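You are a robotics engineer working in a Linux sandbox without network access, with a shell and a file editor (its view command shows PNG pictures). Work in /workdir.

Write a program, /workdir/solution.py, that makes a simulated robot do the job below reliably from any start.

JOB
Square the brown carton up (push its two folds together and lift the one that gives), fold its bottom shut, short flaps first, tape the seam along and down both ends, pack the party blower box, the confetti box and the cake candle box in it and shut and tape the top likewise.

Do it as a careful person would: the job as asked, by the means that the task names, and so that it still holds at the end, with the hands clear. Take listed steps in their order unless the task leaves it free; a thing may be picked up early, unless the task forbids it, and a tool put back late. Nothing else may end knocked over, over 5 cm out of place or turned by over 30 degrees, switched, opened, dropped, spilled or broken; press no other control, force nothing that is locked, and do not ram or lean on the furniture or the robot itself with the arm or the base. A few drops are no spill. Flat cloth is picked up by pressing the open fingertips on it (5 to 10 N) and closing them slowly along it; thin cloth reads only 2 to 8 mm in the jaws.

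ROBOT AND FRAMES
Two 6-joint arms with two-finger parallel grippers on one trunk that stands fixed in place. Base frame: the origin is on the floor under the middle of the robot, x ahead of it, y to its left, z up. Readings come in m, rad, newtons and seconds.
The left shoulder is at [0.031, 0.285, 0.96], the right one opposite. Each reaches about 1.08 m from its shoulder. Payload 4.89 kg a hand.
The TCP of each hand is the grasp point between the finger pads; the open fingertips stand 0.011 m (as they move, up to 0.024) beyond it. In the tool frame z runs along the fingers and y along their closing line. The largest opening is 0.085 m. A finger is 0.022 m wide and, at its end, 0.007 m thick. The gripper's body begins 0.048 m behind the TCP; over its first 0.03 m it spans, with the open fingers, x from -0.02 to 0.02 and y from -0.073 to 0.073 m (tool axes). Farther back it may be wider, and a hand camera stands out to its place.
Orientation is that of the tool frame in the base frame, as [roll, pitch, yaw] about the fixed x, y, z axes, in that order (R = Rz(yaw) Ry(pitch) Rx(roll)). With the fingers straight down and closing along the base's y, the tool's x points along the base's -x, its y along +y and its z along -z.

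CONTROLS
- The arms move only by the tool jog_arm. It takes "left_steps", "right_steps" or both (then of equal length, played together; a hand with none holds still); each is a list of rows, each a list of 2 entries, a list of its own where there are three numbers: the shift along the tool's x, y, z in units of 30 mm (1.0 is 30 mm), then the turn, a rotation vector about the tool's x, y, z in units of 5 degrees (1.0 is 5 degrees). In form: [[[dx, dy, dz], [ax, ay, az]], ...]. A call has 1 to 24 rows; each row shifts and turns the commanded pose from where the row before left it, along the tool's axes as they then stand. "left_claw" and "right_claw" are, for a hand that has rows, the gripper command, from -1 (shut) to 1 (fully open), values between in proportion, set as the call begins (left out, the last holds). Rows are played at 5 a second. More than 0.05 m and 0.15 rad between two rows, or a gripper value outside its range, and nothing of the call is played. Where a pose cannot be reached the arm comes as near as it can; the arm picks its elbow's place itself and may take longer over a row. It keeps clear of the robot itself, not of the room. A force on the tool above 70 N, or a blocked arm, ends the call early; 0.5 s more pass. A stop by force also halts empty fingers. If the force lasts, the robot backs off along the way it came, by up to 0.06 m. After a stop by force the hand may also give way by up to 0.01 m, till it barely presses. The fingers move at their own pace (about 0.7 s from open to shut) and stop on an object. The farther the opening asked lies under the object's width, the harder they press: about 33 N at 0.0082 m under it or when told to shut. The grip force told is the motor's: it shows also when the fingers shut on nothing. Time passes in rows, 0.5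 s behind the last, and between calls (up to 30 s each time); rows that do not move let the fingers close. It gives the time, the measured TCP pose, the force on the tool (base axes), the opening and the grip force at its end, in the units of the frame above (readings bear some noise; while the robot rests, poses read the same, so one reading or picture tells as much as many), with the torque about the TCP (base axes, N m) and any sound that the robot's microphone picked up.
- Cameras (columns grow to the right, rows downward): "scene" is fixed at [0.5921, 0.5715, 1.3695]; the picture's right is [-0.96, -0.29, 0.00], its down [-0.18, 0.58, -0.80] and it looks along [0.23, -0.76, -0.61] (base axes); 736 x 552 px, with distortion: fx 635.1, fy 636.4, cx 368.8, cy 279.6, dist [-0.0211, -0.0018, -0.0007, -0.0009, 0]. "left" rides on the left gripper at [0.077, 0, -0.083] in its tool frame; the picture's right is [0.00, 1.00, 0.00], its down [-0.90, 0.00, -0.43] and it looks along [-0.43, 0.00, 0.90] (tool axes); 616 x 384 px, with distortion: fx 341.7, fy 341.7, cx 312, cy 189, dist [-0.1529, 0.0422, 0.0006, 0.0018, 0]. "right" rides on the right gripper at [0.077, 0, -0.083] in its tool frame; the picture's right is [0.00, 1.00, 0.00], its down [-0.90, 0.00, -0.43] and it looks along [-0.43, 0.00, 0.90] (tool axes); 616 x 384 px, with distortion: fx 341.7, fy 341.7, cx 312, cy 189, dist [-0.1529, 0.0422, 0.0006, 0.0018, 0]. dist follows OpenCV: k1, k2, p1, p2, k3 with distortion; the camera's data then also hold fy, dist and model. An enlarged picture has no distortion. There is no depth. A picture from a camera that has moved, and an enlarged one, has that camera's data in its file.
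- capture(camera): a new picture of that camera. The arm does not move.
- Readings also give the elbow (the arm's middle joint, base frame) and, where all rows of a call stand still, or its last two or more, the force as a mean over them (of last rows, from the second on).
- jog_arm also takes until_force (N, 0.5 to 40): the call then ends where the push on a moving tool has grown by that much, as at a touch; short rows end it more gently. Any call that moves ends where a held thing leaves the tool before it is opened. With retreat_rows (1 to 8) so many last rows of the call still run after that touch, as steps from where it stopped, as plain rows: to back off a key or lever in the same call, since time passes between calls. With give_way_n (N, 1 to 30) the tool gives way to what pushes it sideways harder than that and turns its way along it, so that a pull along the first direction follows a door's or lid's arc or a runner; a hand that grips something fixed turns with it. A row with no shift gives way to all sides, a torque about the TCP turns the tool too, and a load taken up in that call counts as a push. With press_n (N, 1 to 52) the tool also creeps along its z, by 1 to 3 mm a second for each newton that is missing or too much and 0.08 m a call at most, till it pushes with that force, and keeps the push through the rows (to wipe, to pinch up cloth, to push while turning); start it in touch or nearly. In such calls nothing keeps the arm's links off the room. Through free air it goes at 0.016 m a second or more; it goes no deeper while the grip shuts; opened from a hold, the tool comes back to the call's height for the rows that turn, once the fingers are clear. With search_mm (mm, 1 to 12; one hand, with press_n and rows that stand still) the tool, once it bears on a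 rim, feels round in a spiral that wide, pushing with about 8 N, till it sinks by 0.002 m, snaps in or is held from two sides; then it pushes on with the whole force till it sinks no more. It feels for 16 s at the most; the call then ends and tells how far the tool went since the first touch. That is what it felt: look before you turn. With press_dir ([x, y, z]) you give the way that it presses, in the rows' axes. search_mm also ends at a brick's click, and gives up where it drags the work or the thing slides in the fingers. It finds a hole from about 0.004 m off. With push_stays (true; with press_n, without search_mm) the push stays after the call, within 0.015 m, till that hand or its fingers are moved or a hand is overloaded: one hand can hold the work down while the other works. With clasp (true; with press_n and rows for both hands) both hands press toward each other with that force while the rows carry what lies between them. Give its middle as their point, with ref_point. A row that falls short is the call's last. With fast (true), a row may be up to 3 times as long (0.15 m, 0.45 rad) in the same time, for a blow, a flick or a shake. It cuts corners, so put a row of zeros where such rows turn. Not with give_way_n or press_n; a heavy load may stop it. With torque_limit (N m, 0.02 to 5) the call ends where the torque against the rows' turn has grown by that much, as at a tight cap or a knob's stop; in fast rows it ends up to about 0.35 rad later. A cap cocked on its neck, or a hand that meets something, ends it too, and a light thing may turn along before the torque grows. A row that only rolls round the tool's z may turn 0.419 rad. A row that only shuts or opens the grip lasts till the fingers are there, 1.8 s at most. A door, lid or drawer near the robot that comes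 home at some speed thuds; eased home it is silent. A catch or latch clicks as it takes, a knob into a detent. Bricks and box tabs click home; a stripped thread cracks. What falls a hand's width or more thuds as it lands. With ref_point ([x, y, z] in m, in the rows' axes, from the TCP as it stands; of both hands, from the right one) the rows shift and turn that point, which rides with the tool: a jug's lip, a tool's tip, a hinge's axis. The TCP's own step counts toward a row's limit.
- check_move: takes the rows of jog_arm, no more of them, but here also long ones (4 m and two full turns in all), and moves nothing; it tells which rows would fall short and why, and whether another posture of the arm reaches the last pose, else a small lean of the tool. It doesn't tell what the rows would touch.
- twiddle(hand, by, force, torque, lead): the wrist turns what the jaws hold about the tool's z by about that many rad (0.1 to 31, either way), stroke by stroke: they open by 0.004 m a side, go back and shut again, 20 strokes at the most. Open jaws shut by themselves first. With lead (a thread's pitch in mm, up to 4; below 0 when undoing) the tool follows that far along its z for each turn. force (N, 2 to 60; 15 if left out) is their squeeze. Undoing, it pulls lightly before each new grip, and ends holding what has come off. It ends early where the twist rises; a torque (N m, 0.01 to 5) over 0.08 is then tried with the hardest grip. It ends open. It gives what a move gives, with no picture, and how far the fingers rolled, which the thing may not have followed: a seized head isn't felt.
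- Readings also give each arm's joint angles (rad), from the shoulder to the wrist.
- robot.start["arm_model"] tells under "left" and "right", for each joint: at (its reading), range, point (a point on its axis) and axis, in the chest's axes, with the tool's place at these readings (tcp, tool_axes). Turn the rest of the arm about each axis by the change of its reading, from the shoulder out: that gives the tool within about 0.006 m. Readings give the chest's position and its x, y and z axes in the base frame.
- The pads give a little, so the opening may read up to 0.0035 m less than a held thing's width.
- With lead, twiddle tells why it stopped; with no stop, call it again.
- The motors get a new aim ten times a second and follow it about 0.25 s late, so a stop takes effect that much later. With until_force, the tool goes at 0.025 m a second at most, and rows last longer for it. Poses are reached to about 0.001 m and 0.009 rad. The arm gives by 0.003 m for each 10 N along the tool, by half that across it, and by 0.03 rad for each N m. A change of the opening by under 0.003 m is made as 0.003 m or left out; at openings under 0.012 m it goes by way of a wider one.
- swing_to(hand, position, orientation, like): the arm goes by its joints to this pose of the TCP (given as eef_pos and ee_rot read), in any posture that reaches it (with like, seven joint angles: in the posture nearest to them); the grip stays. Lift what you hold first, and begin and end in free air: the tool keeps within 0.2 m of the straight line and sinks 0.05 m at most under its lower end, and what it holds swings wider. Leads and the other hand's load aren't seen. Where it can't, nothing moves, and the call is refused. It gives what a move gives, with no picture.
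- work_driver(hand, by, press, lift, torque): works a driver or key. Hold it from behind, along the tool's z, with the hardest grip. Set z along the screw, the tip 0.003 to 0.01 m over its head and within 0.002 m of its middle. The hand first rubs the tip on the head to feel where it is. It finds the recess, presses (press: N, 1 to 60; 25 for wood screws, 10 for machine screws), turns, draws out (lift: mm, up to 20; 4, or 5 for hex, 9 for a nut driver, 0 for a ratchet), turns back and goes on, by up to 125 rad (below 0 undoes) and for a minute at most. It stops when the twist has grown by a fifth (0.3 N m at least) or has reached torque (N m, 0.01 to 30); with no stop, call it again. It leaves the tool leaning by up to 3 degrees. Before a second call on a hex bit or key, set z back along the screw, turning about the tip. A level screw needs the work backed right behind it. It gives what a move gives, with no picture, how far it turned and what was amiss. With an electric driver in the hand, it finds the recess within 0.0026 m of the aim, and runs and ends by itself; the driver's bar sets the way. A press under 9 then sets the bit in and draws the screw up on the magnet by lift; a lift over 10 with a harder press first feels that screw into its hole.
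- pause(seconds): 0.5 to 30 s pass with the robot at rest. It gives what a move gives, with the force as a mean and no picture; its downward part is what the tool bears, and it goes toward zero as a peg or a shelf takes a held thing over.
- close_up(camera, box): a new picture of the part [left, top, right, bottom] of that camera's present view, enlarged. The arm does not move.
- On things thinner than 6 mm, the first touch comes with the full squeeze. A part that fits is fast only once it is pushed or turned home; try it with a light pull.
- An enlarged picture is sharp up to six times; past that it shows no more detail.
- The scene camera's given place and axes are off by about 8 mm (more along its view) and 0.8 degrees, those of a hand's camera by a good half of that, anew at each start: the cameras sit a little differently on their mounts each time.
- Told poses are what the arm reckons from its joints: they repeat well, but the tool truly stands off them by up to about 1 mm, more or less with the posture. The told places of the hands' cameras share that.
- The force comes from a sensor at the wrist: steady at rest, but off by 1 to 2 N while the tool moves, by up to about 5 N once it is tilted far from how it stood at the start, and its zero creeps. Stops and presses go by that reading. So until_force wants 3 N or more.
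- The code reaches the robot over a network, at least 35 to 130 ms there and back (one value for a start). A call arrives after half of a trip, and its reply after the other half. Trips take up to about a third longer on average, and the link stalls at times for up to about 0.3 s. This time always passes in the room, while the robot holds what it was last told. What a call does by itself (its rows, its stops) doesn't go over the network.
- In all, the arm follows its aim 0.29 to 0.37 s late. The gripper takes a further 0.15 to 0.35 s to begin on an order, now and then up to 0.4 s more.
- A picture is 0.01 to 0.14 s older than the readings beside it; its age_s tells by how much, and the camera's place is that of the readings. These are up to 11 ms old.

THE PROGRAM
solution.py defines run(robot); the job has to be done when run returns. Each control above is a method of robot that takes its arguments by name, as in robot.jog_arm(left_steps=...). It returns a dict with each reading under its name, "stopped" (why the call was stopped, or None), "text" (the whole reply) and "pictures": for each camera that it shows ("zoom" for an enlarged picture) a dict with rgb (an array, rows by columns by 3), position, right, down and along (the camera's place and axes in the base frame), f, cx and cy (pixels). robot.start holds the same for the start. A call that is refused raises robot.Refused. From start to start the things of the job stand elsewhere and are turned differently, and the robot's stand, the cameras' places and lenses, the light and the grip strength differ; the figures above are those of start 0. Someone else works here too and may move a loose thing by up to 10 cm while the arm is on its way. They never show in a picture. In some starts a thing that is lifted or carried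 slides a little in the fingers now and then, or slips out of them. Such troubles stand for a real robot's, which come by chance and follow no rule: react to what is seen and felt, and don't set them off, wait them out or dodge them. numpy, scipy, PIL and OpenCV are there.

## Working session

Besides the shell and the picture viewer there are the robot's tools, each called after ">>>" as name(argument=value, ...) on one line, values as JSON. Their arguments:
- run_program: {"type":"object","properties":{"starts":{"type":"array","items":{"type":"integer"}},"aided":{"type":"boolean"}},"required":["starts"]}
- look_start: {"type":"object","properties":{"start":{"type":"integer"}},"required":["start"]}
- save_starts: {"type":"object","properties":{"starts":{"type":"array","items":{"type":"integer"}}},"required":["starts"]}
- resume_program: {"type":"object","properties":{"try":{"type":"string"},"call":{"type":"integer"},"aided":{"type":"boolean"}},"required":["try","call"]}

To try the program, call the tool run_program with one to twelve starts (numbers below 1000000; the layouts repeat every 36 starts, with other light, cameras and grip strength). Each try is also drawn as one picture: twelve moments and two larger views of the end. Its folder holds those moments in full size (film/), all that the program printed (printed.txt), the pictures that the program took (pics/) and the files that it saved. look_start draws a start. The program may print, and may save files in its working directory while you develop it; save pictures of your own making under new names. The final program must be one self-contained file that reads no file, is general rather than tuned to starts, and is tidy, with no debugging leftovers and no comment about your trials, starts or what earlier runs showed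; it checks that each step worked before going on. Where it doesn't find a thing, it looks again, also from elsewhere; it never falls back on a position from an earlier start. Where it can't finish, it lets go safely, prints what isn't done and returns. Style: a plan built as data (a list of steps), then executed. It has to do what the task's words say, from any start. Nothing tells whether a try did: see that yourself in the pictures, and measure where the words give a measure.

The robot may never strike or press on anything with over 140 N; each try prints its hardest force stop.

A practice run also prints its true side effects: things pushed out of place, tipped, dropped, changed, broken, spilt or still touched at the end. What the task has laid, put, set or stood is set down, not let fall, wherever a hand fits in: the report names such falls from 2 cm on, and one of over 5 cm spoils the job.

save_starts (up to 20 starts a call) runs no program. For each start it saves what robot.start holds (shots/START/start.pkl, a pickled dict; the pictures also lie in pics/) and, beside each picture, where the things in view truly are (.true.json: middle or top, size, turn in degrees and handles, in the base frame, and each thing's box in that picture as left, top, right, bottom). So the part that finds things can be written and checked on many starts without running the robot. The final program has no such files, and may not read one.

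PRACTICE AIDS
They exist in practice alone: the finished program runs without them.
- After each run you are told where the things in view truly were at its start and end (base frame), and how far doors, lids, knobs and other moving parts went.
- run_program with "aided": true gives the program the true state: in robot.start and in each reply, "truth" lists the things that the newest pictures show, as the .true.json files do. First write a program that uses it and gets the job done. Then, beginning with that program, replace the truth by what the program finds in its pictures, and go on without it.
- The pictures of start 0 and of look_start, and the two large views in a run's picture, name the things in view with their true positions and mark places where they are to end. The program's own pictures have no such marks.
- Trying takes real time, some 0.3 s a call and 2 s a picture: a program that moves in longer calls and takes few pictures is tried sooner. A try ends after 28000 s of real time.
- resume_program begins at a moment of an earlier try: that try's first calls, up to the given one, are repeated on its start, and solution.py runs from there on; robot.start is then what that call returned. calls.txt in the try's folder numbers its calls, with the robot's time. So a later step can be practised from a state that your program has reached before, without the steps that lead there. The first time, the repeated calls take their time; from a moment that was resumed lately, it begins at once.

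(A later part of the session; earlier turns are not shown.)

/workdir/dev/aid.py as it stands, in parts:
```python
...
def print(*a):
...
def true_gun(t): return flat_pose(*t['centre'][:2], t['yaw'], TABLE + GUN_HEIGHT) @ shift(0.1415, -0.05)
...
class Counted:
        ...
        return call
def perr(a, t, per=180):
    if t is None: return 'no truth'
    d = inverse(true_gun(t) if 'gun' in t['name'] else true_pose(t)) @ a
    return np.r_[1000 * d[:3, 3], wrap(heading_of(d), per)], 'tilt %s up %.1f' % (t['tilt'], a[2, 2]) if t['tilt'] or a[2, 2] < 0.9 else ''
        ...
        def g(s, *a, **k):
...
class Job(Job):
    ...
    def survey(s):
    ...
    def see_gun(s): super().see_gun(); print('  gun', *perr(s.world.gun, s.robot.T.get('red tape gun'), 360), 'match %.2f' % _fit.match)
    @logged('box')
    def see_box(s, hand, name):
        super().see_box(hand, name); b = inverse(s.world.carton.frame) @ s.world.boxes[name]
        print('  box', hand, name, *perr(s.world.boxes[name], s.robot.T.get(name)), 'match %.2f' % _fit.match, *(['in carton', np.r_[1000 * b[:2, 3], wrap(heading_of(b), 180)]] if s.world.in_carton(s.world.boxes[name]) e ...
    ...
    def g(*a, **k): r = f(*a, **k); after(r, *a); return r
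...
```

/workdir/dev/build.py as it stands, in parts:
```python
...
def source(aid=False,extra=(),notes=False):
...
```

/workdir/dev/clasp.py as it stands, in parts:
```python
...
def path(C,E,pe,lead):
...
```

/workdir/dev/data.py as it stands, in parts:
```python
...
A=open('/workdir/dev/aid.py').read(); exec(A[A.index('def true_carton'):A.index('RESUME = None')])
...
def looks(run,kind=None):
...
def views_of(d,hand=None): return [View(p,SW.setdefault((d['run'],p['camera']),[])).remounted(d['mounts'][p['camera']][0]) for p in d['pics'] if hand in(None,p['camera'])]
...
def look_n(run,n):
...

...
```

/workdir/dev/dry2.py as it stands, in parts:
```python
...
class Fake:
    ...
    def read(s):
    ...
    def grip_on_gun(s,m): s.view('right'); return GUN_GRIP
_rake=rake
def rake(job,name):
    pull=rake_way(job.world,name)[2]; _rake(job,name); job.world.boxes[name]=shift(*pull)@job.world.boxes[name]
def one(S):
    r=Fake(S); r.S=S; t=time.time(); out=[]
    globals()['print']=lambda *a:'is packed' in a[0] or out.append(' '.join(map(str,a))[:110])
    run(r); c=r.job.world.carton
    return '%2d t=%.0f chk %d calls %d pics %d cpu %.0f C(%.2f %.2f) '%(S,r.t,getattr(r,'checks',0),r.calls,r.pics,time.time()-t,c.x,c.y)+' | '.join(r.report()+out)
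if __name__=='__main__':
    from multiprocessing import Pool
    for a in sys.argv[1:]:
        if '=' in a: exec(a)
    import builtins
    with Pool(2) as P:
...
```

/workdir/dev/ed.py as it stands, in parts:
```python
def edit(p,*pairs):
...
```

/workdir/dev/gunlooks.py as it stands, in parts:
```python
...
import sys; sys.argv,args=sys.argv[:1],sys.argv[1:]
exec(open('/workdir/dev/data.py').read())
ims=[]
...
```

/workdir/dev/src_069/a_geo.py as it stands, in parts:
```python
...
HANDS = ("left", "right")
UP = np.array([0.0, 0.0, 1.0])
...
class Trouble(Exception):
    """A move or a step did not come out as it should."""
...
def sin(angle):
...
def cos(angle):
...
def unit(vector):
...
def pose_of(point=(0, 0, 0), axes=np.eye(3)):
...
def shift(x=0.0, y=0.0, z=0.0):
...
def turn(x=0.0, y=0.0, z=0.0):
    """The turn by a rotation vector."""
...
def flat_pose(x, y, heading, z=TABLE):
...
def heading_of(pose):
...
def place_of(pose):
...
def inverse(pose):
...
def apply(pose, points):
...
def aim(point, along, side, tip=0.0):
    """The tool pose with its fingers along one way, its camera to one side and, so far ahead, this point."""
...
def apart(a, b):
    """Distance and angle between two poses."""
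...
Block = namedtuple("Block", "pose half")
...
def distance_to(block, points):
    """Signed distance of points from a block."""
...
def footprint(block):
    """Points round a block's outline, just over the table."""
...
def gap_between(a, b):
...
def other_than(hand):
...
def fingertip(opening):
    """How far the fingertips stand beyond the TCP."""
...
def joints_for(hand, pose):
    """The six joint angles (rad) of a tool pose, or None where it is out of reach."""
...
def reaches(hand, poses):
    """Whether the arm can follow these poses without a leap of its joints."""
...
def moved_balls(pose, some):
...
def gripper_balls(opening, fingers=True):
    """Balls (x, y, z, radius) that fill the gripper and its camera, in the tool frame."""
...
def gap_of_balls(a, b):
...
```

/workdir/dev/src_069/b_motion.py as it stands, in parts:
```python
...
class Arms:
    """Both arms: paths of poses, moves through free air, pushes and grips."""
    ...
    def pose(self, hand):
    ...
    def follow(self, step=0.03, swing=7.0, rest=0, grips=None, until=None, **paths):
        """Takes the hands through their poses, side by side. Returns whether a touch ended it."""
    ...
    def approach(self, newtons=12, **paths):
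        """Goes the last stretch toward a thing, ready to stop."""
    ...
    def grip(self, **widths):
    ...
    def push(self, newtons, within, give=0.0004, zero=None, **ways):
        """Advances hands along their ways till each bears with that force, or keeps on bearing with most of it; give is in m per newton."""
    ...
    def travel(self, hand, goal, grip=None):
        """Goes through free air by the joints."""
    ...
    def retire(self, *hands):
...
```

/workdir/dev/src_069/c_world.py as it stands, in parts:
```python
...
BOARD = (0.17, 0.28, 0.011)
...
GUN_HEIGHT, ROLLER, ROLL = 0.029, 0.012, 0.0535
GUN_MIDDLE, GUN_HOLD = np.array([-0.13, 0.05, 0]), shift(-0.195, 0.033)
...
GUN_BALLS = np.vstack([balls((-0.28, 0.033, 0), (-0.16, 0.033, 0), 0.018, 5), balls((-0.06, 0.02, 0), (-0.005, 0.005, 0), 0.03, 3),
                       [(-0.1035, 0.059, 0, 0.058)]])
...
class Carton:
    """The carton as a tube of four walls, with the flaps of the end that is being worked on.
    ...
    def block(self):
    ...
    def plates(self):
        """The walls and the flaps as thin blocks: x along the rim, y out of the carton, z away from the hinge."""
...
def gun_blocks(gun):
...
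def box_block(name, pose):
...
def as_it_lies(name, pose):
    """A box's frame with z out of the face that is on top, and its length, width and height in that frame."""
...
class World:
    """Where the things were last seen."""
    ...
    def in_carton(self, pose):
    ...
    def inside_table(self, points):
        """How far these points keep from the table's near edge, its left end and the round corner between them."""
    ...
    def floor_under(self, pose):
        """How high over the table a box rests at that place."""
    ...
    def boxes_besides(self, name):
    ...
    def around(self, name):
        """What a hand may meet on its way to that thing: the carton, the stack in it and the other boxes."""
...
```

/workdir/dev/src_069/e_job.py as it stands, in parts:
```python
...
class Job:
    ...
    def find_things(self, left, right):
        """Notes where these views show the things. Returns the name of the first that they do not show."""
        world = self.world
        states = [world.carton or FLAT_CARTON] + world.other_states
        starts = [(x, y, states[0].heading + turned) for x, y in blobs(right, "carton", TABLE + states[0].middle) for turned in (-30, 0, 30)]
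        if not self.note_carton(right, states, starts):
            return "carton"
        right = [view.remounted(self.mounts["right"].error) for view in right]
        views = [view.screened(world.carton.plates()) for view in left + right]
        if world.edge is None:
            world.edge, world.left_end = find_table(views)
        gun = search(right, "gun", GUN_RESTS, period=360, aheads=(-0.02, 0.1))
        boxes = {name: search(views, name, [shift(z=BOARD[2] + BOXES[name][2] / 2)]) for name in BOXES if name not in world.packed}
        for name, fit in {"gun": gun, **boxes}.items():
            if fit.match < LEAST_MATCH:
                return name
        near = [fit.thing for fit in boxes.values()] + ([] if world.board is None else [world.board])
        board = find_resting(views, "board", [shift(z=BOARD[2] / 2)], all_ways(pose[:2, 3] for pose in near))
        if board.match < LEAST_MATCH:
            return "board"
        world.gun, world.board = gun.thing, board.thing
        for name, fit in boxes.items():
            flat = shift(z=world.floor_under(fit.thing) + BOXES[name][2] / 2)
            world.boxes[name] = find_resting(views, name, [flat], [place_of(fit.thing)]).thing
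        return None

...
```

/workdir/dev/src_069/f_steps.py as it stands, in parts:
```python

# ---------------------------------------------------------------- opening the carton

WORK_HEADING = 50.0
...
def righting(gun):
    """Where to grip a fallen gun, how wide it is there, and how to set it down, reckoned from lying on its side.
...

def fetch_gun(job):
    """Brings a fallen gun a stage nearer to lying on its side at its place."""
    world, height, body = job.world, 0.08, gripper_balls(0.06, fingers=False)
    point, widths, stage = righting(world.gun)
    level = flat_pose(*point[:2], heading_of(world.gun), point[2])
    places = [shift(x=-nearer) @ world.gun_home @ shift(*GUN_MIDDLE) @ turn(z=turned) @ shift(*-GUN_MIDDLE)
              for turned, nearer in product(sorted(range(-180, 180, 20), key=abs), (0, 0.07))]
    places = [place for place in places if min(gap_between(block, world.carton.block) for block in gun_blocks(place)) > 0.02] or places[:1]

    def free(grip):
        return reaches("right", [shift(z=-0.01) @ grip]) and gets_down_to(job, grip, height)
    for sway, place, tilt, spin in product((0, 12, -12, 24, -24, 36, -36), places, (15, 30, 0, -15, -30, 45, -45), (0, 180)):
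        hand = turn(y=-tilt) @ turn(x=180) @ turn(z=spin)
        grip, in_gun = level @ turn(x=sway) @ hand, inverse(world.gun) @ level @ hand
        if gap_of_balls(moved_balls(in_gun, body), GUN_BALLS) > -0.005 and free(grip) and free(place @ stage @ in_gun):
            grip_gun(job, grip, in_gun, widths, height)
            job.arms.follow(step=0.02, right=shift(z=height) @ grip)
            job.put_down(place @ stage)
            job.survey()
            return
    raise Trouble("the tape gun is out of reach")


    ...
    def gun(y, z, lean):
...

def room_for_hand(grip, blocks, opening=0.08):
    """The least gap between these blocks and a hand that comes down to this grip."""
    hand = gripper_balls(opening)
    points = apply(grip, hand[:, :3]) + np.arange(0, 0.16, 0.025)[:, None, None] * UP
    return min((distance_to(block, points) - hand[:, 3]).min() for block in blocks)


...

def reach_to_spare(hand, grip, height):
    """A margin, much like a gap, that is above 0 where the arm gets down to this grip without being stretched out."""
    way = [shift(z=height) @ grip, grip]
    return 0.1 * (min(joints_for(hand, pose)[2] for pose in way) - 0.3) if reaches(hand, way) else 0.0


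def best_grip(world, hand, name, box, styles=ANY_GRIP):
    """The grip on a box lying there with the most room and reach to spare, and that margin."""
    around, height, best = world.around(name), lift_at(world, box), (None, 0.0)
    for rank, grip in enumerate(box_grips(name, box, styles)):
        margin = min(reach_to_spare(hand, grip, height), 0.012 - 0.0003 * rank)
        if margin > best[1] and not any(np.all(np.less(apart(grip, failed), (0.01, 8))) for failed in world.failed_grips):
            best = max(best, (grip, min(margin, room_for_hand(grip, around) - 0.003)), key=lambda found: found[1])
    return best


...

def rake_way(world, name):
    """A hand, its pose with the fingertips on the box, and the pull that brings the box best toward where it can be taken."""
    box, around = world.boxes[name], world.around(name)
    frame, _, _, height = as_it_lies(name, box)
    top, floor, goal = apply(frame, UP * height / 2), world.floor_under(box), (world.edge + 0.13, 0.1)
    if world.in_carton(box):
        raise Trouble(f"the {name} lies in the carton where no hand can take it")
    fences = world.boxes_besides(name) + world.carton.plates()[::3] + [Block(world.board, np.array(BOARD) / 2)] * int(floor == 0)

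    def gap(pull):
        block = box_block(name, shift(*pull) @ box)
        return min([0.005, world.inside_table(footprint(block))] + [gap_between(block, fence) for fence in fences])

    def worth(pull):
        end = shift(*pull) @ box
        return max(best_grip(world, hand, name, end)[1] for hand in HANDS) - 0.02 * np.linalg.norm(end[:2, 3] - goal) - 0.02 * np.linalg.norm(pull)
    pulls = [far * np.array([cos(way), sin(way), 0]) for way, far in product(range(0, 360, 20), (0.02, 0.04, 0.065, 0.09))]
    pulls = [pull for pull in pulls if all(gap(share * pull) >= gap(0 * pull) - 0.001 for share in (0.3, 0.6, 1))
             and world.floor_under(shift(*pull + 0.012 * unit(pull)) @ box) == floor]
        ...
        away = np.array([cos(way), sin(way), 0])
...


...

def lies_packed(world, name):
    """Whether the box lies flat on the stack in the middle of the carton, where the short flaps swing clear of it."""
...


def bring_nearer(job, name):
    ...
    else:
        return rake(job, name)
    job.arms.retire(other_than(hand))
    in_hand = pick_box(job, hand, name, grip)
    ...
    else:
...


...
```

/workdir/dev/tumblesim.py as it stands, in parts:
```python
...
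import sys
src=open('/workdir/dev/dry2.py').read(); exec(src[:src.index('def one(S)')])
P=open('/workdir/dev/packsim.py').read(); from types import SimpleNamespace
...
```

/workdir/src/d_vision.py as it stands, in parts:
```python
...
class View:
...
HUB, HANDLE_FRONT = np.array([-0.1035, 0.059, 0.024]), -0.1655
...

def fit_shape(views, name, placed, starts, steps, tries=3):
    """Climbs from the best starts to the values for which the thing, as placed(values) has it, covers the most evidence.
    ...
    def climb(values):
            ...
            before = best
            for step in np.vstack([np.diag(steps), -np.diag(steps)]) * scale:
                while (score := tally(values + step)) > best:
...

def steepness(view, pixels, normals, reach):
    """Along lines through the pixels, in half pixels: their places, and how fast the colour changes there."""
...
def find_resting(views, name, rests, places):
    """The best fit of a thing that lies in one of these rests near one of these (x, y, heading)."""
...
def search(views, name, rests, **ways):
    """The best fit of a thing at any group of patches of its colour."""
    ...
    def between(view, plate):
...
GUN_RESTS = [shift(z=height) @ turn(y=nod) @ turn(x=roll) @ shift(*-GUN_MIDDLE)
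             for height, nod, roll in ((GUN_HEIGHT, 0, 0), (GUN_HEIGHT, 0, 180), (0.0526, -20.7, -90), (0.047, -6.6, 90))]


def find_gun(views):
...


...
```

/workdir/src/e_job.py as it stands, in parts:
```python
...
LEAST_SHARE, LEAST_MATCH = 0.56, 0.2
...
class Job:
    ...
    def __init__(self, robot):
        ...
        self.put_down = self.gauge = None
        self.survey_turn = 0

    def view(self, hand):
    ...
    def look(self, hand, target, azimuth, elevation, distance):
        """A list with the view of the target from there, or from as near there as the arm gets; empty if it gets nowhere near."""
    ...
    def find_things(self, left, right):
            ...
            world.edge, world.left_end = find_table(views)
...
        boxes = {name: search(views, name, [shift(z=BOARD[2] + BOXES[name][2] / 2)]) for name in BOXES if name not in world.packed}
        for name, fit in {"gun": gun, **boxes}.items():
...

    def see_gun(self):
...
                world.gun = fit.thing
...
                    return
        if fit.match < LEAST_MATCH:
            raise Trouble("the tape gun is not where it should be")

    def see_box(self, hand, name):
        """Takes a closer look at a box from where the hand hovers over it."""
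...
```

View /workdir/v/g.png

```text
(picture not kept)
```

```bash
cd /workdir && cp -r src dev/src_069 && python3 - <<'E'
import sys; sys.path.insert(0,'dev')
from ed import *
edit('src/d_vision.py',('''             for height, nod, roll in ((GUN_HEIGHT, 0, 0), (GUN_HEIGHT, 0, 180), (0.0526, -20.7, -90), (0.047, -6.6, 90))]
''','''             for height, nod, roll in ((GUN_HEIGHT, 0, 0), (GUN_HEIGHT, 0, 180), (0.0526, -20.7, -90), (0.047, -6.6, 90))]


def find_gun(views):
    return search(views, "gun", GUN_RESTS, period=360, aheads=(-0.02, 0.1))
'''))
edit('src/e_job.py',('''        gun = search(right, "gun", GUN_RESTS, period=360, aheads=(-0.02, 0.1))
''','''        gun = find_gun(right)
'''),("                self.survey_turn = 0\n                return","                return"))
between('src/e_job.py','    def see_gun(self)','    def see_box','''    def see_gun(self):
        """Takes a closer look at the tape gun: from above and, unless that shows it flat where it should be, from two sides as well."""
        world, last, views = self.world, self.world.gun, []
        for azimuth, elevation in ((180, 76), (-115, 55), (125, 60)):
            views += self.look("right", apply(world.gun, (-0.185, 0.04, 0)), azimuth, elevation, 0.38)
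            fit = find_gun(views)
            if fit.match > LEAST_MATCH:
                world.gun = fit.thing
                if last[2, 2] > 0.7 and np.all(np.less(apart(last, world.gun), (0.04, 15))):
                    return
        if fit.match < LEAST_MATCH:
            raise Trouble("the tape gun is not where it should be")

''')
E
cat > dev/regun2.py <<'E'
"""regun2.py: the global gun search on all saved close looks"""
import sys; sys.argv,args=sys.argv[:1],sys.argv[1:]
exec(open('/workdir/dev/data.py').read())
def one(run):
    out=[]; n=0; T=0
    for d in looks(run):
        V=views_of(d)
        if d['kind']!='gun' or not V or d['after']['gun'] is None: continue
        t=d['truth'].get('red tape gun'); old=d['after']['gun']
        if t and t['tilt']>60 and n>3: continue
        t0=time.time(); fit=find_gun(V); T+=time.time()-t0; n+=1
        if fit.thing is None: out.append('%s none'%d['file']); continue
        far,ang=apart(old,fit.thing)
        if far>0.004 or ang>1.5 or fit.match<0.45: out.append('%s vs old %.0fmm %.0fdeg match %.2f new %s old %s'%(d['file'],1000*far,ang,fit.match,perr(fit.thing,t,360),perr(old,t,360)))
    return out,n,T
if __name__=='__main__':
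    from multiprocessing import Pool
    with Pool(2) as P: R=P.map(one,sorted(sum((glob.glob('/workdir/runs/%s_*'%a) for a in args),[])))
    print('\n'.join(x[:210] for r in R for x in r[0])); print(sum(r[1] for r in R),'looks',sum(r[2] for r in R)/sum(r[1] for r in R),'s each')
E
export OMP_NUM_THREADS=1 OPENBLAS_NUM_THREADS=1; sed -i 's/^def perr/def perr/' dev/aid.py; python3 - <<'E'
s=open('/workdir/dev/data.py').read()
if 'def perr' not in s: open('/workdir/dev/data.py','a').write("\nexec(A[A.index('def perr'):A.index('def plain')])\n")
E
timeout 560 python3 dev/regun2.py 059 060 064 067 069
```

```text
059_start1012/look19.pkl vs old 7mm 1deg match 0.77 new (array([-1.285, -6.179,  0.   , -1.625]), '') old (array([ 1.298, -0.025,  0.   , -0.125]), '')
059_start1015/look10.pkl vs old 4mm 1deg match 0.80 new (array([ 0.029,  1.066,  0.   , -0.125]), '') old (array([-1.362, -2.994,  0.   , -1.125]), '')
059_start1015/look20.pkl vs old 4mm 1deg match 0.80 new (array([ 0.579, -2.197,  0.   , -1.   ]), '') old (array([ 2.506,  1.512,  0.   , -0.125]), '')
059_start1017/look14.pkl vs old 7mm 1deg match 0.71 new no truth old no truth
059_start1017/look36.pkl vs old 5mm 1deg match 0.79 new no truth old no truth
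059_start1032/look14.pkl vs old 8mm 2deg match 0.80 new (array([ 2.031, -5.645,  0.   , -1.25 ]), '') old (array([4.575, 1.479, 0.   , 0.5  ]), '')
059_start1037/look10.pkl vs old 6mm 1deg match 0.79 new (array([0.897, 1.011, 0.   , 0.   ]), '') old (array([-1.944, -4.37 ,  0.   , -1.125]), '')
059_start1038/look09.pkl vs old 5mm 1deg match 0.76 new no truth old no truth
059_start1038/look14.pkl vs old 6mm 2deg match 0.76 new (array([-0.84 , -5.647,  0.   , -1.75 ]), '') old (array([ 1.177,  0.335,  0.   , -0.25 ]), '')
059_start1039/look14.pkl vs old 4mm 1deg match 0.81 new (array([ 0.949, -2.144,  0.   ,  0.125]), '') old (array([1.461, 1.825, 0.   , 1.   ]), '')
059_start1041/look14.pkl vs old 6mm 2deg match 0.79 new (array([-1.904, -5.33 ,  0.   , -1.25 ]), '') old (array([0.037, 0.692, 0.   , 0.25 ]), '')
059_start1041/look34.pkl vs old 8mm 2deg match 0.79 new no truth old no truth
059_start1041/look39.pkl vs old 7mm 2deg match 0.78 new (array([ 0.13 , -5.504,  0.   , -1.25 ]), '') old (array([2.553, 1.104, 0.   , 0.25 ]), '')
060_start1043/look09.pkl vs old 5mm 1deg match 0.77 new (array([-0.453, -5.509,  0.   , -1.5  ]), '') old (array([ 2.041, -1.725,  0.   , -0.75 ]), '')
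060_start1055/look45.pkl vs old 8mm 2deg match 0.70 new (array([-1.356,  1.379,  0.   ,  0.125]), '') old (array([-1.071, -6.855,  0.   , -1.5  ]), '')
060_start1068/look09.pkl vs old 5mm 1deg match 0.78 new no truth old no truth
060_start1071/look19.pkl vs old 5mm 1deg match 0.79 new (array([-1.085, -6.924,  0.   , -1.25 ]), '') old (array([ 1.418, -2.583,  0.   ,  0.   ]), '')
064_start1045/look09.pkl vs old 6mm 1deg match 0.82 new no truth old no truth
064_start1045/look36.pkl vs old 6mm 1deg match 0.82 new no truth old no truth
064_start1048/look33.pkl vs old 5mm 1deg match 0.75 new no truth old no truth
064_start1048/look38.pkl vs old 10mm 2deg match 0.76 new (array([-0.57 , -7.509,  0.   , -1.5  ]), '') old (array([2.912, 1.837, 0.   , 0.875]), '')
064_start1050/look09.pkl vs old 4mm 1deg match 0.78 new no truth old no truth
064_start1050/look14.pkl vs old 7mm 1deg match 0.79 new (array([-2.226, -9.3  ,  0.   , -2.25 ]), '') old (array([ 0.24 , -2.354,  0.   , -0.875]), '')
064_start1050/look36.pkl vs old 6mm 2deg match 0.79 new (array([ 0.895, -6.544,  0.   , -1.5  ]), '') old (array([ 2.495, -0.673,  0.   ,  0.125]), '')
064_start1051/look09.pkl vs old 5mm 1deg match 0.83 new no truth old no truth
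064_start1051/look14.pkl vs old 5mm 1deg match 0.84 new (array([-1.63 , -6.298,  0.   , -1.5  ]), '') old (array([ 0.609, -2.289,  0.   , -0.5  ]), '')
064_start1054/look09.pkl vs old 5mm 1deg match 0.83 new no truth old no truth
064_start1054/look15.pkl vs old 8mm 0deg match 0.77 new (array([-17.577,  46.06 , 116.324,   0.   ]), 'tilt 90 up 0.0') old (array([-25.12 ,  46.693, 116.324,   0.125]), 'tilt 90 up 0.0')
064_start1054/look17.pkl vs old 7mm 0deg match 0.78 new (array([-18.595,  46.087, 116.324,   0.   ]), 'tilt 90 up 0.0') old (array([-26.012,  45.368, 116.324,  -0.25 ]), 'tilt 90 up 0.0')
064_start1056/look19.pkl vs old 4mm 1deg match 0.87 new (array([1.673, 2.999, 0.   , 1.   ]), '') old (array([4.493, 5.905, 0.   , 1.625]), '')
064_start1062/look09.pkl vs old 9mm 2deg match 0.79 new (array([0.651, 1.871, 0.   , 0.5  ]), '') old (array([-0.425, -7.016,  0.   , -1.625]), '')
064_start1062/look31.pkl vs old 8mm 2deg match 0.80 new no truth old no truth
064_start1062/look36.pkl vs old 6mm 1deg match 0.80 new (array([-0.006, -5.505,  0.   , -1.5  ]), '') old (array([ 2.064, -0.254,  0.   , -0.25 ]), '')
067_start1081/look09.pkl vs old 5mm 1deg match 0.83 new no truth old no truth
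067_start1083/look09.pkl vs old 5mm 1deg match 0.83 new no truth old no truth
067_start1086/look09.pkl vs old 5mm 1deg match 0.79 new (array([-0.454, -8.963,  0.   , -2.   ]), '') old (array([ 1.274, -4.405,  0.   , -0.75 ]), '')
067_start1087/look09.pkl vs old 5mm 1deg match 0.81 new (array([ 0.818, -2.586,  0.   , -0.5  ]), '') old (array([-1.17 , -7.039,  0.   , -1.5  ]), '')
067_start1089/look09.pkl vs old 5mm 1deg match 0.80 new no truth old no truth
069_start1054/look09.pkl vs old 6mm 1deg match 0.83 new no truth old no truth
069_start1054/look12.pkl vs old 7mm 2deg match 0.70 new (array([ 0.733,  1.555,  0.   , -0.125]), '') old (array([-1.755, -5.265,  0.   , -1.75 ]), '')
069_start1054/look14.pkl vs old 5mm 1deg match 0.70 new (array([-0.132,  0.04 ,  0.   , -0.5  ]), '') old (array([-0.566, -4.968,  0.   , -1.375]), '')
069_start1054/look17.pkl vs old 9mm 2deg match 0.65 new (array([-2.943,  5.367,  0.   ,  0.25 ]), '') old (array([-1.051, -3.264,  0.   , -1.75 ]), '')
069_start1054/look19.pkl vs old 7mm 2deg match 0.66 new (array([-1.45 ,  3.873,  0.   , -0.125]), '') old (array([ 0.985, -2.943,  0.   , -1.75 ]), '')
069_start1081/look14.pkl vs old 137mm 180deg match 0.91 new (array([-21.614,  48.978, 116.324,   0.375]), 'tilt 90 up 0.0') old (array([ 10.506,  47.903, -16.727,   0.   ]), 'tilt 90 up 0.0')
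069_start1081/look47.pkl vs old 5mm 1deg match 0.82 new (array([ 3.371, -0.575,  0.   ,  0.25 ]), '') old (array([ 2.097, -5.72 ,  0.   , -0.875]), '')
069_start1081/look52.pkl vs old 10mm 2deg match 0.75 new (array([ -0.597, -12.478,   0.   ,  -2.75 ]), '') old (array([ 1.94, -3.01,  0.  , -0.75]), '')
069_start1081/look54.pkl vs old 8mm 2deg match 0.76 new no truth old no truth
069_start1086/look11.pkl vs old 3mm 2deg match 0.79 new (array([-23.017,  44.707, 116.324,  -2.   ]), 'tilt 90 up 0.0') old (array([-23.644,  47.383, 116.324,  -0.125]), 'tilt 90 up 0.0')
069_start1086/look18.pkl vs old 8mm 1deg match 0.63 new (array([-1.129, -1.114,  0.   , -1.   ]), '') old (array([-4.277, -8.186,  0.   , -2.5  ]), '')
069_start1086/look20.pkl vs old 5mm 1deg match 0.63 new (array([-2.832,  0.065,  0.   , -0.625]), '') old (array([-3.873, -4.534,  0.   , -1.75 ]), '')
069_start1093/look35.pkl vs old 4mm 1deg match 0.75 new (array([-1.159, -1.678,  0.   , -1.   ]), '') old (array([ 1.226,  1.585,  0.   , -0.25 ]), '')
069_start1093/look46.pkl vs old 6mm 2deg match 0.78 new (array([-0.658, -1.314,  0.   , -0.625]), '') old (array([1.376, 4.203, 0.   , 0.875]), '')
069_start1094/look16.pkl vs old 6mm 2deg match 0.74 new (array([1.976, 0.21 , 0.   , 0.   ]), '') old (array([-0.167, -5.467,  0.   , -1.5  ]), '')
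069_start1094/look29.pkl vs old 11mm 2deg match 0.58 new (array([-1.816, -9.538,  0.   , -2.5  ]), '') old (array([ 1.971,  0.628,  0.   , -0.25 ]), '')
069_start1094/look31.pkl vs old 5mm 1deg match 0.74 new (array([ 0.567, -5.322,  0.   , -1.25 ]), '') old (array([ 1.841, -0.974,  0.   , -0.375]), '')
069_start1095/look12.pkl vs old 10mm 2deg match 0.75 new (array([ 1.094,  0.384,  0.   , -0.625]), '') old (array([-0.717, -9.924,  0.   , -2.625]), '')
069_start1095/look17.pkl vs old 171mm 93deg match 0.84 new (array([-2.824, -2.276,  0.   , -1.25 ]), '') old (array([-49.731, 162.562,   0.   ,  91.75 ]), '')
069_start1095/look19.pkl vs old 225mm 131deg match 0.84 new (array([-3.791, -3.372,  0.   , -1.75 ]), '') old (array([-101.738,  198.726,  -16.727,   99.25 ]), 'tilt 0 up 0.0')
069_start1095/look21.pkl vs old 175mm 96deg match 0.84 new (array([-3.704, -3.688,  0.   , -1.625]), '') old (array([-53.88, 163.84,   0.  ,  94.  ]), '')
069_start1095/look25.pkl vs old 229mm 133deg match 0.85 new (array([-4.052, -5.798,  0.   , -2.5  ]), '') old (array([-110.585,  196.285,  -16.727,  103.   ]), 'tilt 0 up 0.0')
069_start1095/look27.pkl vs old 228mm 133deg match 0.84 new (array([-2.871, -4.568,  0.   , -2.   ]), '') old (array([-110.475,  195.431,  -16.727,  103.   ]), 'tilt 0 up 0.0')
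069_start1095/look29.pkl vs old 191mm 107deg match 0.84 new (array([-3.677, -4.854,  0.   , -2.   ]), '') old (array([-75.581, 172.497,   0.   , 105.25 ]), '')
069_start1096/look09.pkl vs old 5mm 1deg match 0.82 new no truth old no truth
069_start1096/look21.pkl vs old 6mm 1deg match 0.80 new (array([ 0.31 , -0.518,  0.   ,  0.   ]), '') old (array([-1.181, -6.739,  0.   , -1.375]), '')
069_start1096/look23.pkl vs old 4mm 1deg match 0.80 new no truth old no truth
069_start1096/look31.pkl vs old 209mm 153deg match 0.86 new no truth old no truth
069_start1096/look35.pkl vs old 209mm 153deg match 0.90 new no truth old no truth
069_start1097/look21.pkl vs old 10mm 2deg match 0.66 new (array([ -4.44 , -15.258,   0.   ,  -4.   ]), '') old (array([ 0.92 , -6.367,  0.   , -2.   ]), '')
069_start1097/look23.pkl vs old 22mm 1deg match 0.66 new (array([-19.487, -13.606,   0.   ,  -4.   ]), '') old (array([ 1.736, -8.977,  0.   , -2.75 ]), '')
069_start1098/look11.pkl vs old 7mm 1deg match 0.79 new no truth old no truth
069_start1098/look16.pkl vs old 235mm 175deg match 0.85 new (array([ 56.541,  53.937, 116.324,   2.375]), 'tilt 90 up 0.0') old (array([-178.507,   51.689,  116.324,  177.625]), 'tilt 90 up 0.0')
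069_start1099/look09.pkl vs old 6mm 1deg match 0.87 new no truth old no truth
069_start1099/look14.pkl vs old 148mm 180deg match 0.92 new (array([ 71.966,  62.808, 116.324,   2.25 ]), 'tilt 90 up 0.0') old (array([  8.087,  54.837, -16.727,   0.75 ]), 'tilt 90 up 0.0')
069_start1099/look38.pkl vs old 5mm 1deg match 0.86 new (array([1.497, 3.202, 0.   , 1.   ]), '') old (array([4.327, 7.128, 0.   , 2.   ]), '')
257 looks 0.5750934261292335 s each
```

```bash
cd /workdir && cat > dev/regun3.py <<'E'
"""regun3.py: accuracy of the close gun fit at the hold"""
import sys; sys.argv,args=sys.argv[:1],sys.argv[1:]
exec(open('/workdir/dev/data.py').read())
S=source(); F=S[S.index('def fit_shape'):S.index('def steepness')]
exec(F.replace('def fit_shape','def fit_diag').replace("np.vstack([np.diag(steps), -np.diag(steps)])","np.array([w for w in product((-1,0,1),repeat=3) if any(w)])*steps"))
def err(g,t):
    d=inverse(true_gun(t)@GUN_HOLD)@g@GUN_HOLD; return [1000*d[0,3],1000*d[1,3],heading_of(d)]
def one(run):
    out=[]
    for d in looks(run):
        V=views_of(d); t=d['truth'].get('red tape gun')
        if d['kind']!='gun' or not V or not t or t['tilt'] or abs(err(d['after']['gun'],t)[2])>20: continue
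        old=d['after']['gun']; g=find_gun(V); loc=find_resting(V,'gun',GUN_RESTS,[place_of(d['before']['gun']@shift(*GUN_MIDDLE))])
        both=max(g,loc,key=lambda f:f.score)
        P=lambda f,m:place_of(f.thing@shift(*m))
        dg=fit_diag(V,'gun',lambda v:flat_pose(*v)@GUN_RESTS[0],[P(g,GUN_MIDDLE)],(0.008,0.008,6))
        hub=fit_shape(V,'gun',lambda v:flat_pose(*v)@shift(-HUB[0],-HUB[1],GUN_HEIGHT),[P(g,HUB)],(0.008,0.008,6))
        again=find_resting(V,'gun',GUN_RESTS[:1],[P(g,GUN_MIDDLE)])
        out.append([err(x,t) for x in (old,g.thing,both.thing,dg.thing,hub.thing,again.thing)])
    return out
if __name__=='__main__':
    from multiprocessing import Pool
    with Pool(2) as P: R=np.array(sum(P.map(one,sorted(sum((glob.glob('/workdir/runs/%s_*'%a) for a in args),[]))),[]))
    print(len(R))
    for k,n in enumerate(('old','global','both','diag','hub','again')): print(n,'mean',R[:,k].mean(0),'sd',R[:,k].std(0),'max',np.abs(R[:,k]).max(0))
E
export OMP_NUM_THREADS=1 OPENBLAS_NUM_THREADS=1; timeout 570 python3 dev/regun3.py 059 060 064 069
```

```text
126
old mean [ 1.56  -0.446 -0.25 ] sd [1.499 1.385 0.953] max [5.923 3.743 2.75 ]
global mean [ 0.992 -0.531 -0.33 ] sd [2.183 1.594 1.028] max [16.71   4.516  4.   ]
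both mean [ 1.269 -0.525 -0.355] sd [1.404 1.468 0.929] max [5.374 4.162 2.75 ]
diag mean [ 0.956 -0.479 -0.378] sd [2.146 1.582 0.942] max [16.71   4.441  4.   ]
hub mean [ 0.951 -0.519 -0.339] sd [2.165 1.576 1.013] max [16.71   4.516  4.   ]
again mean [ 0.956 -0.534 -0.327] sd [2.159 1.577 1.029] max [16.71   4.516  4.   ]
```

```bash
cd /workdir && python3 - <<'E'
import sys; sys.path.insert(0,'dev')
from ed import *
edit('src/e_job.py',("            fit = find_gun(views)\n","            near = find_resting(views, \"gun\", GUN_RESTS, [place_of(world.gun @ shift(*GUN_MIDDLE))])\n            fit = max(near, find_gun(views), key=lambda fit: fit.score)\n"))
E
cat > /tmp/t.py <<'E'
exec(open('/workdir/dev/data.py').read())
from types import SimpleNamespace
d=look_n('069_start1056',18); w=World(); vars(w).update(d['after']); w.carton=Carton(**w.carton); job=SimpleNamespace(world=w)
print(w.carton, apply(inverse(w.carton.frame),apply(w.gun,[GUN_HOLD[:3,3],HUB,(-0.29,0.033,0),(0,0,0)])))
point,widths,stage=righting(w.gun); level=flat_pose(*point[:2],heading_of(w.gun),point[2]); body=gripper_balls(0.06,fingers=False)
for sway,tilt,spin in product((0,24,-24,36,-36),(15,-15,45,-45),(0,180)):
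    hand=turn(y=-tilt)@turn(x=180)@turn(z=spin); grip=level@turn(x=sway)@hand; in_gun=inverse(w.gun)@level@hand
    print(sway,tilt,spin,'self %.3f'%gap_of_balls(moved_balls(in_gun,body),GUN_BALLS),'reach',reaches('right',[grip]),'room %.3f %.3f'%(room_for_hand(grip,w.around('gun')),room_for_hand(grip,w.around('gun'),0.05)))
E
export OMP_NUM_THREADS=1; python3 /tmp/t.py
```

```text
Carton(x=np.float64(0.6783793945128105), y=np.float64(-0.17267260913170102), heading=np.float64(48.541421992456144), corner=np.float64(88.76731609327024), flaps=(np.float64(53.24393205758856), np.float64(92.54958717906568), np.float64(53.25498596883167), np.float64(92.96681819472136)), lying=False, sealed=False) [[ 0.071 -0.149  0.029]
 [-0.017 -0.184  0.053]
 [ 0.166 -0.14   0.029]
 [-0.126 -0.135  0.029]]
0 15 0 self 0.041 reach True room -0.015 -0.015
0 15 180 self 0.040 reach True room -0.015 -0.015
0 -15 0 self 0.003 reach True room -0.020 -0.020
0 -15 180 self 0.024 reach True room -0.020 -0.020
0 45 0 self 0.018 reach False room -0.010 -0.008
0 45 180 self 0.004 reach False room -0.010 -0.008
0 -45 0 self -0.032 reach True room -0.021 -0.021
0 -45 180 self -0.018 reach True room -0.021 -0.021
24 15 0 self 0.041 reach True room -0.023 -0.023
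24 15 180 self 0.040 reach True room -0.023 -0.023
24 -15 0 self 0.003 reach True room -0.039 -0.039
24 -15 180 self 0.024 reach True room -0.039 -0.039
24 45 0 self 0.018 reach True room -0.019 -0.019
24 45 180 self 0.004 reach True room -0.010 -0.007
24 -45 0 self -0.032 reach True room -0.040 -0.040
24 -45 180 self -0.018 reach True room -0.040 -0.040
-24 15 0 self 0.041 reach False room -0.009 -0.008
-24 15 180 self 0.040 reach False room -0.009 -0.008
-24 -15 0 self 0.003 reach True room -0.009 -0.009
-24 -15 180 self 0.024 reach True room -0.009 -0.009
-24 45 0 self 0.018 reach False room -0.009 -0.003
-24 45 180 self 0.004 reach False room -0.009 -0.003
-24 -45 0 self -0.032 reach True room -0.012 -0.012
-24 -45 180 self -0.018 reach True room -0.012 -0.012
36 15 0 self 0.041 reach True room -0.024 -0.024
36 15 180 self 0.040 reach True room -0.024 -0.024
36 -15 0 self 0.003 reach True room -0.042 -0.042
36 -15 180 self 0.024 reach True room -0.042 -0.042
36 45 0 self 0.018 reach True room -0.017 -0.017
36 45 180 self 0.004 reach False room -0.010 -0.005
36 -45 0 self -0.032 reach True room -0.041 -0.041
36 -45 180 self -0.018 reach True room -0.041 -0.041
-36 15 0 self 0.041 reach False room -0.010 -0.004
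-36 15 180 self 0.040 reach False room -0.010 -0.004
-36 -15 0 self 0.003 reach True room -0.009 -0.004
-36 -15 180 self 0.024 reach True room -0.009 -0.004
-36 45 0 self 0.018 reach False room -0.010 -0.001
-36 45 180 self 0.004 reach False room -0.010 -0.001
-36 -45 0 self -0.032 reach True room -0.010 -0.003
-36 -45 180 self -0.018 reach True room -0.010 -0.003
```

```bash
cd /workdir && python3 - <<'E'
import sys; sys.path.insert(0,'dev')
from ed import *
between('src/f_steps.py','def rake_way','def lies_packed','''def rake_box(job, name):
    """Draws a box toward where it can be taken, without leaving the board or the table that it lies on."""
    world, box = job.world, job.world.boxes[name]
    if world.in_carton(box):
        raise Trouble(f"the {name} lies in the carton where no hand can take it")
    frame, _, _, height = as_it_lies(name, box)
    floor, board = world.floor_under(box), Block(world.board, np.array(BOARD) / 2)

    def worth(pull):
        end = shift(*pull) @ box
        way_left = np.linalg.norm(end[:2, 3] - (world.edge + 0.13, 0.1))
        return max(best_grip(world, hand, name, end)[1] for hand in HANDS) - 0.02 * (way_left + np.linalg.norm(pull))
    pulls = [pull for pull in free_pulls(world, name, [box_block(name, box)], [board] * int(floor == 0))
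             if world.floor_under(shift(*pull + 0.012 * unit(pull)) @ box) == floor]
    rake(job, name, apply(frame, UP * height / 2), sorted(pulls, key=worth, reverse=True), 4)


''')
between('src/f_steps.py','def room_for_hand','def reach_to_spare','')
between('src/f_steps.py','def reach_to_spare','def best_grip','')
edit('src/f_steps.py',
("        return rake(job, name)\n","        return rake_box(job, name)\n"),
('''# ---------------------------------------------------------------- opening the carton
''','''# ---------------------------------------------------------------- getting at things

def room_for_hand(grip, blocks, opening=0.08):
    """The least gap between these blocks and a hand that comes down to this grip."""
    hand = gripper_balls(opening)
    points = apply(grip, hand[:, :3]) + np.arange(0, 0.16, 0.025)[:, None, None] * UP
    return min((distance_to(block, points) - hand[:, 3]).min() for block in blocks)


def lift_at(world, pose):
    """How high the hand goes from a thing there: in the carton or close by it, over the flaps."""
    return 0.205 - world.floor_under(pose) if distance_to(world.carton.block, pose[:3, 3]) < 0.02 else 0.1


def reach_to_spare(hand, grip, height):
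    """A margin, much like a gap, that is above 0 where the arm gets down to this grip without being stretched out."""
    way = [shift(z=height) @ grip, grip]
    return 0.1 * (min(joints_for(hand, pose)[2] for pose in way) - 0.3) if reaches(hand, way) else 0.0


def free_pulls(world, name, blocks, fences=()):
    """The shifts that keep a thing's blocks on the table and off the carton's walls, the boxes and these fences."""
    fences = world.carton.plates()[::3] + world.boxes_besides(name) + list(fences)

    def gap(pull):
        moved = [Block(shift(*pull) @ block.pose, block.half) for block in blocks]
        return min(0.005, *(world.inside_table(footprint(block)) for block in moved), *(gap_between(*pair) for pair in product(moved, fences)))
    pulls = [far * np.array([cos(way), sin(way), 0]) for way, far in product(range(0, 360, 20), (0.02, 0.04, 0.065, 0.09))]
    least = gap(np.zeros(3)) - 0.001
    return [pull for pull in pulls if all(gap(share * pull) >= least for share in (0.3, 0.6, 1))]


def rake(job, name, top, pulls, newtons):
    """Draws a thing along with a fingertip on that point of its top, by the first of these pulls that a hand can make."""
    arms, height, around = job.arms, lift_at(job.world, pose_of(top)), job.world.around(name) + job.world.furniture
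    for pull, lean, way, hand in product(pulls, (20, 0, 40), range(0, 360, 30), HANDS):
        away = np.array([cos(way), sin(way), 0])
        touch = aim(top, away * sin(lean) - UP * cos(lean), -away, fingertip(0) + 0.004)
        if all(reach_to_spare(hand, pose, height) > 0.01 and room_for_hand(pose, around, 0.0) > 0.003 for pose in (touch, shift(*pull) @ touch)):
            break
    else:
        raise Trouble(f"no hand gets at the {name}")
    arms.retire(other_than(hand))
    arms.travel(hand, shift(z=height) @ touch, grip=0)
    arms.follow(**{hand: shift(z=height - 0.05) @ touch})
    arms.approach(6, **{hand: shift(z=0.012) @ touch})
    arms.push(newtons, 0.04, **{hand: -UP})
    arms.nudge(step=0.008, **{hand: pull})
    arms.nudge(**{hand: height * UP})
    job.survey()


# ---------------------------------------------------------------- opening the carton
'''),
('''            job.survey()
            return
    raise Trouble("the tape gun is out of reach")
''','''            job.survey()
            return
    rake_gun(job)
'''),
('''def fetch_gun(job):''','''def rake_gun(job):
    """Draws a gun that no grip gets at away from the carton and toward its place."""
    world = job.world
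    hub, home = apply(world.gun, HUB * (1, 1, 0)), apply(world.gun_home, HUB)
    if abs(world.gun[2, 2]) < 0.7:
        raise Trouble("the tape gun is out of reach")

    def cost(pull):
        return np.linalg.norm(hub + pull - home) - 2 * min(0.14, distance_to(world.carton.block, hub + pull))
    rake(job, "tape gun", hub + UP * GUN_HEIGHT, sorted(free_pulls(world, "gun", gun_blocks(world.gun)), key=cost), 12)


def fetch_gun(job):'''))
s=open('dev/dry2.py').read()
i=s.index('_rake=rake'); j=s.index('def one(S)')
s=s[:i]+'''_rake=rake
def rake(job,name,*a):
    n=Arms.nudge; w=job.world
    def nudge(s,step=0.03,**k):
        n(s,step,**k)
        if step==0.008:
            p=shift(*next(iter(k.values())))
            if 'gun' in name: w.gun=p@w.gun
            else: w.boxes[name]=p@w.boxes[name]
    Arms.nudge=nudge
    try: _rake(job,name,*a)
    finally: Arms.nudge=n
'''+s[j:]
open('dev/dry2.py','w').write(s)
E
grep -n "rake" dev/packsim.py dev/tumblesim.py | cut -c1-200; sed -n 1,40p dev/packsim.py | cut -c1-260
```

```text
dev/packsim.py:31:                    hand,touch,pull=rake_way(w,name); out.append('k%s%.0f(%.0fs)'%(hand[0],1000*np.linalg.norm(pull),time.time()-t)); w.boxes[name]=shift(*pull)@w.boxes[name]; contin
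dev/tumblesim.py:28:    for f in ('pick_box','rake'):
dev/tumblesim.py:37:ORIG=dict(pick_box=pick_box,rake=rake)
exec(open('/workdir/dev/data.py').read()); exec(open('/workdir/dev/plan_view.py').read())
from types import SimpleNamespace
from layouts import things
EDGE=json.load(open('/workdir/dev/edges.json'))
def world_of(S,rng):
    w=World(); T=things(S); b=T['party blower box']; w.edge=EDGE[str(S)]+rng.normal()*.003
    c=T.get('brown carton',dict(centre=[.85,-.2],yaw=-90)); f=flat_pose(*c['centre'][:2],c['yaw']+90)@shift(y=-SHORT/2)
    w.carton=Carton(f[0,3],f[1,3],heading_of(f),sealed=True)
    w.gun=true_gun(T.get('red tape gun',dict(centre=[w.edge+.21,f[1,3]-.33],yaw=0)))
    w.board=true_pose(T.get('order board',dict(centre=[*b['centre'][:2],.745],yaw=b['yaw']+2))); w.boxes={n:shift(*rng.normal(size=2)*.002)@true_pose(T[n]) for n in BOXES}
    w.left_end=corners_of(Block(w.board,np.array(BOARD)/2))[:,1].max()-0.005
    job=SimpleNamespace(world=w); g=work_place(job)@shift(*rng.normal(size=2)*.004)@turn(z=-2+rng.normal())
    w.carton=w.carton.at(g,corner=91.,lying=False,flaps=(rng.uniform(-36,-26),0.,rng.uniform(-32,-23),0.))
    return job
def disturb(w,name,rng):
    for _ in range(200):
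        a=rng.uniform(0,360); r=rng.uniform(.03,.1); p=shift(r*cos(a),r*sin(a))@w.boxes[name]@turn(z=rng.normal()*8)
        p[2,3]=TABLE+BOXES[name][2]/2+w.floor_under(p); b=box_block(name,p)
        if w.inside_table(footprint(b))>0.01 and min(gap_between(b,o) for o in [box_block(n,q) for n,q in w.boxes.items() if n!=name]+[w.carton.block])>0.015:
            w.boxes[name]=p; return
def one(a):
    S,k=a; rng=np.random.default_rng(S*100+k); job=world_of(S,rng); w=job.world; out=[]; moved=rng.integers(3) if k else -1
    for i,name in enumerate(BOXES):
        if i==moved: disturb(w,name,rng); out.append('*')
        for _ in range(6):
            if best_grip(w,'right',name,w.boxes[name],PACKING_GRIP)[0] is not None: out.append('R'); break
            hand,g=next(((h,g) for h in HANDS for g in [best_grip(w,h,name,w.boxes[name])[0]] if g is not None),(0,None))
            t=time.time()
            try:
                if g is None:
                    hand,touch,pull=rake_way(w,name); out.append('k%s%.0f(%.0fs)'%(hand[0],1000*np.linalg.norm(pull),time.time()-t)); w.boxes[name]=shift(*pull)@w.boxes[name]; continue
                w.boxes[name]=relay_place(w,hand,name,inverse(g)@w.boxes[name]); out.append('%s%.0f'%(hand[0],1000*w.inside_table(footprint(box_block(name,w.boxes[name])))))
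            except Trouble as e: out.append('NO '+str(e)[:15]); cv2.imwrite('/tmp/fail_%d_%d.png'%a,top_view(w)[...,::-1]); return a,out
        else: out.append('STUCK'); cv2.imwrite('/tmp/fail_%d_%d.png'%a,top_view(w,[(box_block(name,w.boxes[name]),(255,0,0))])[...,::-1]); return a,out
        del w.boxes[name]
    return a,out
if __name__=='__main__':
    from multiprocessing import Pool
    K=int(sys.argv[1]); rows={}
    with Pool(2) as P:
```

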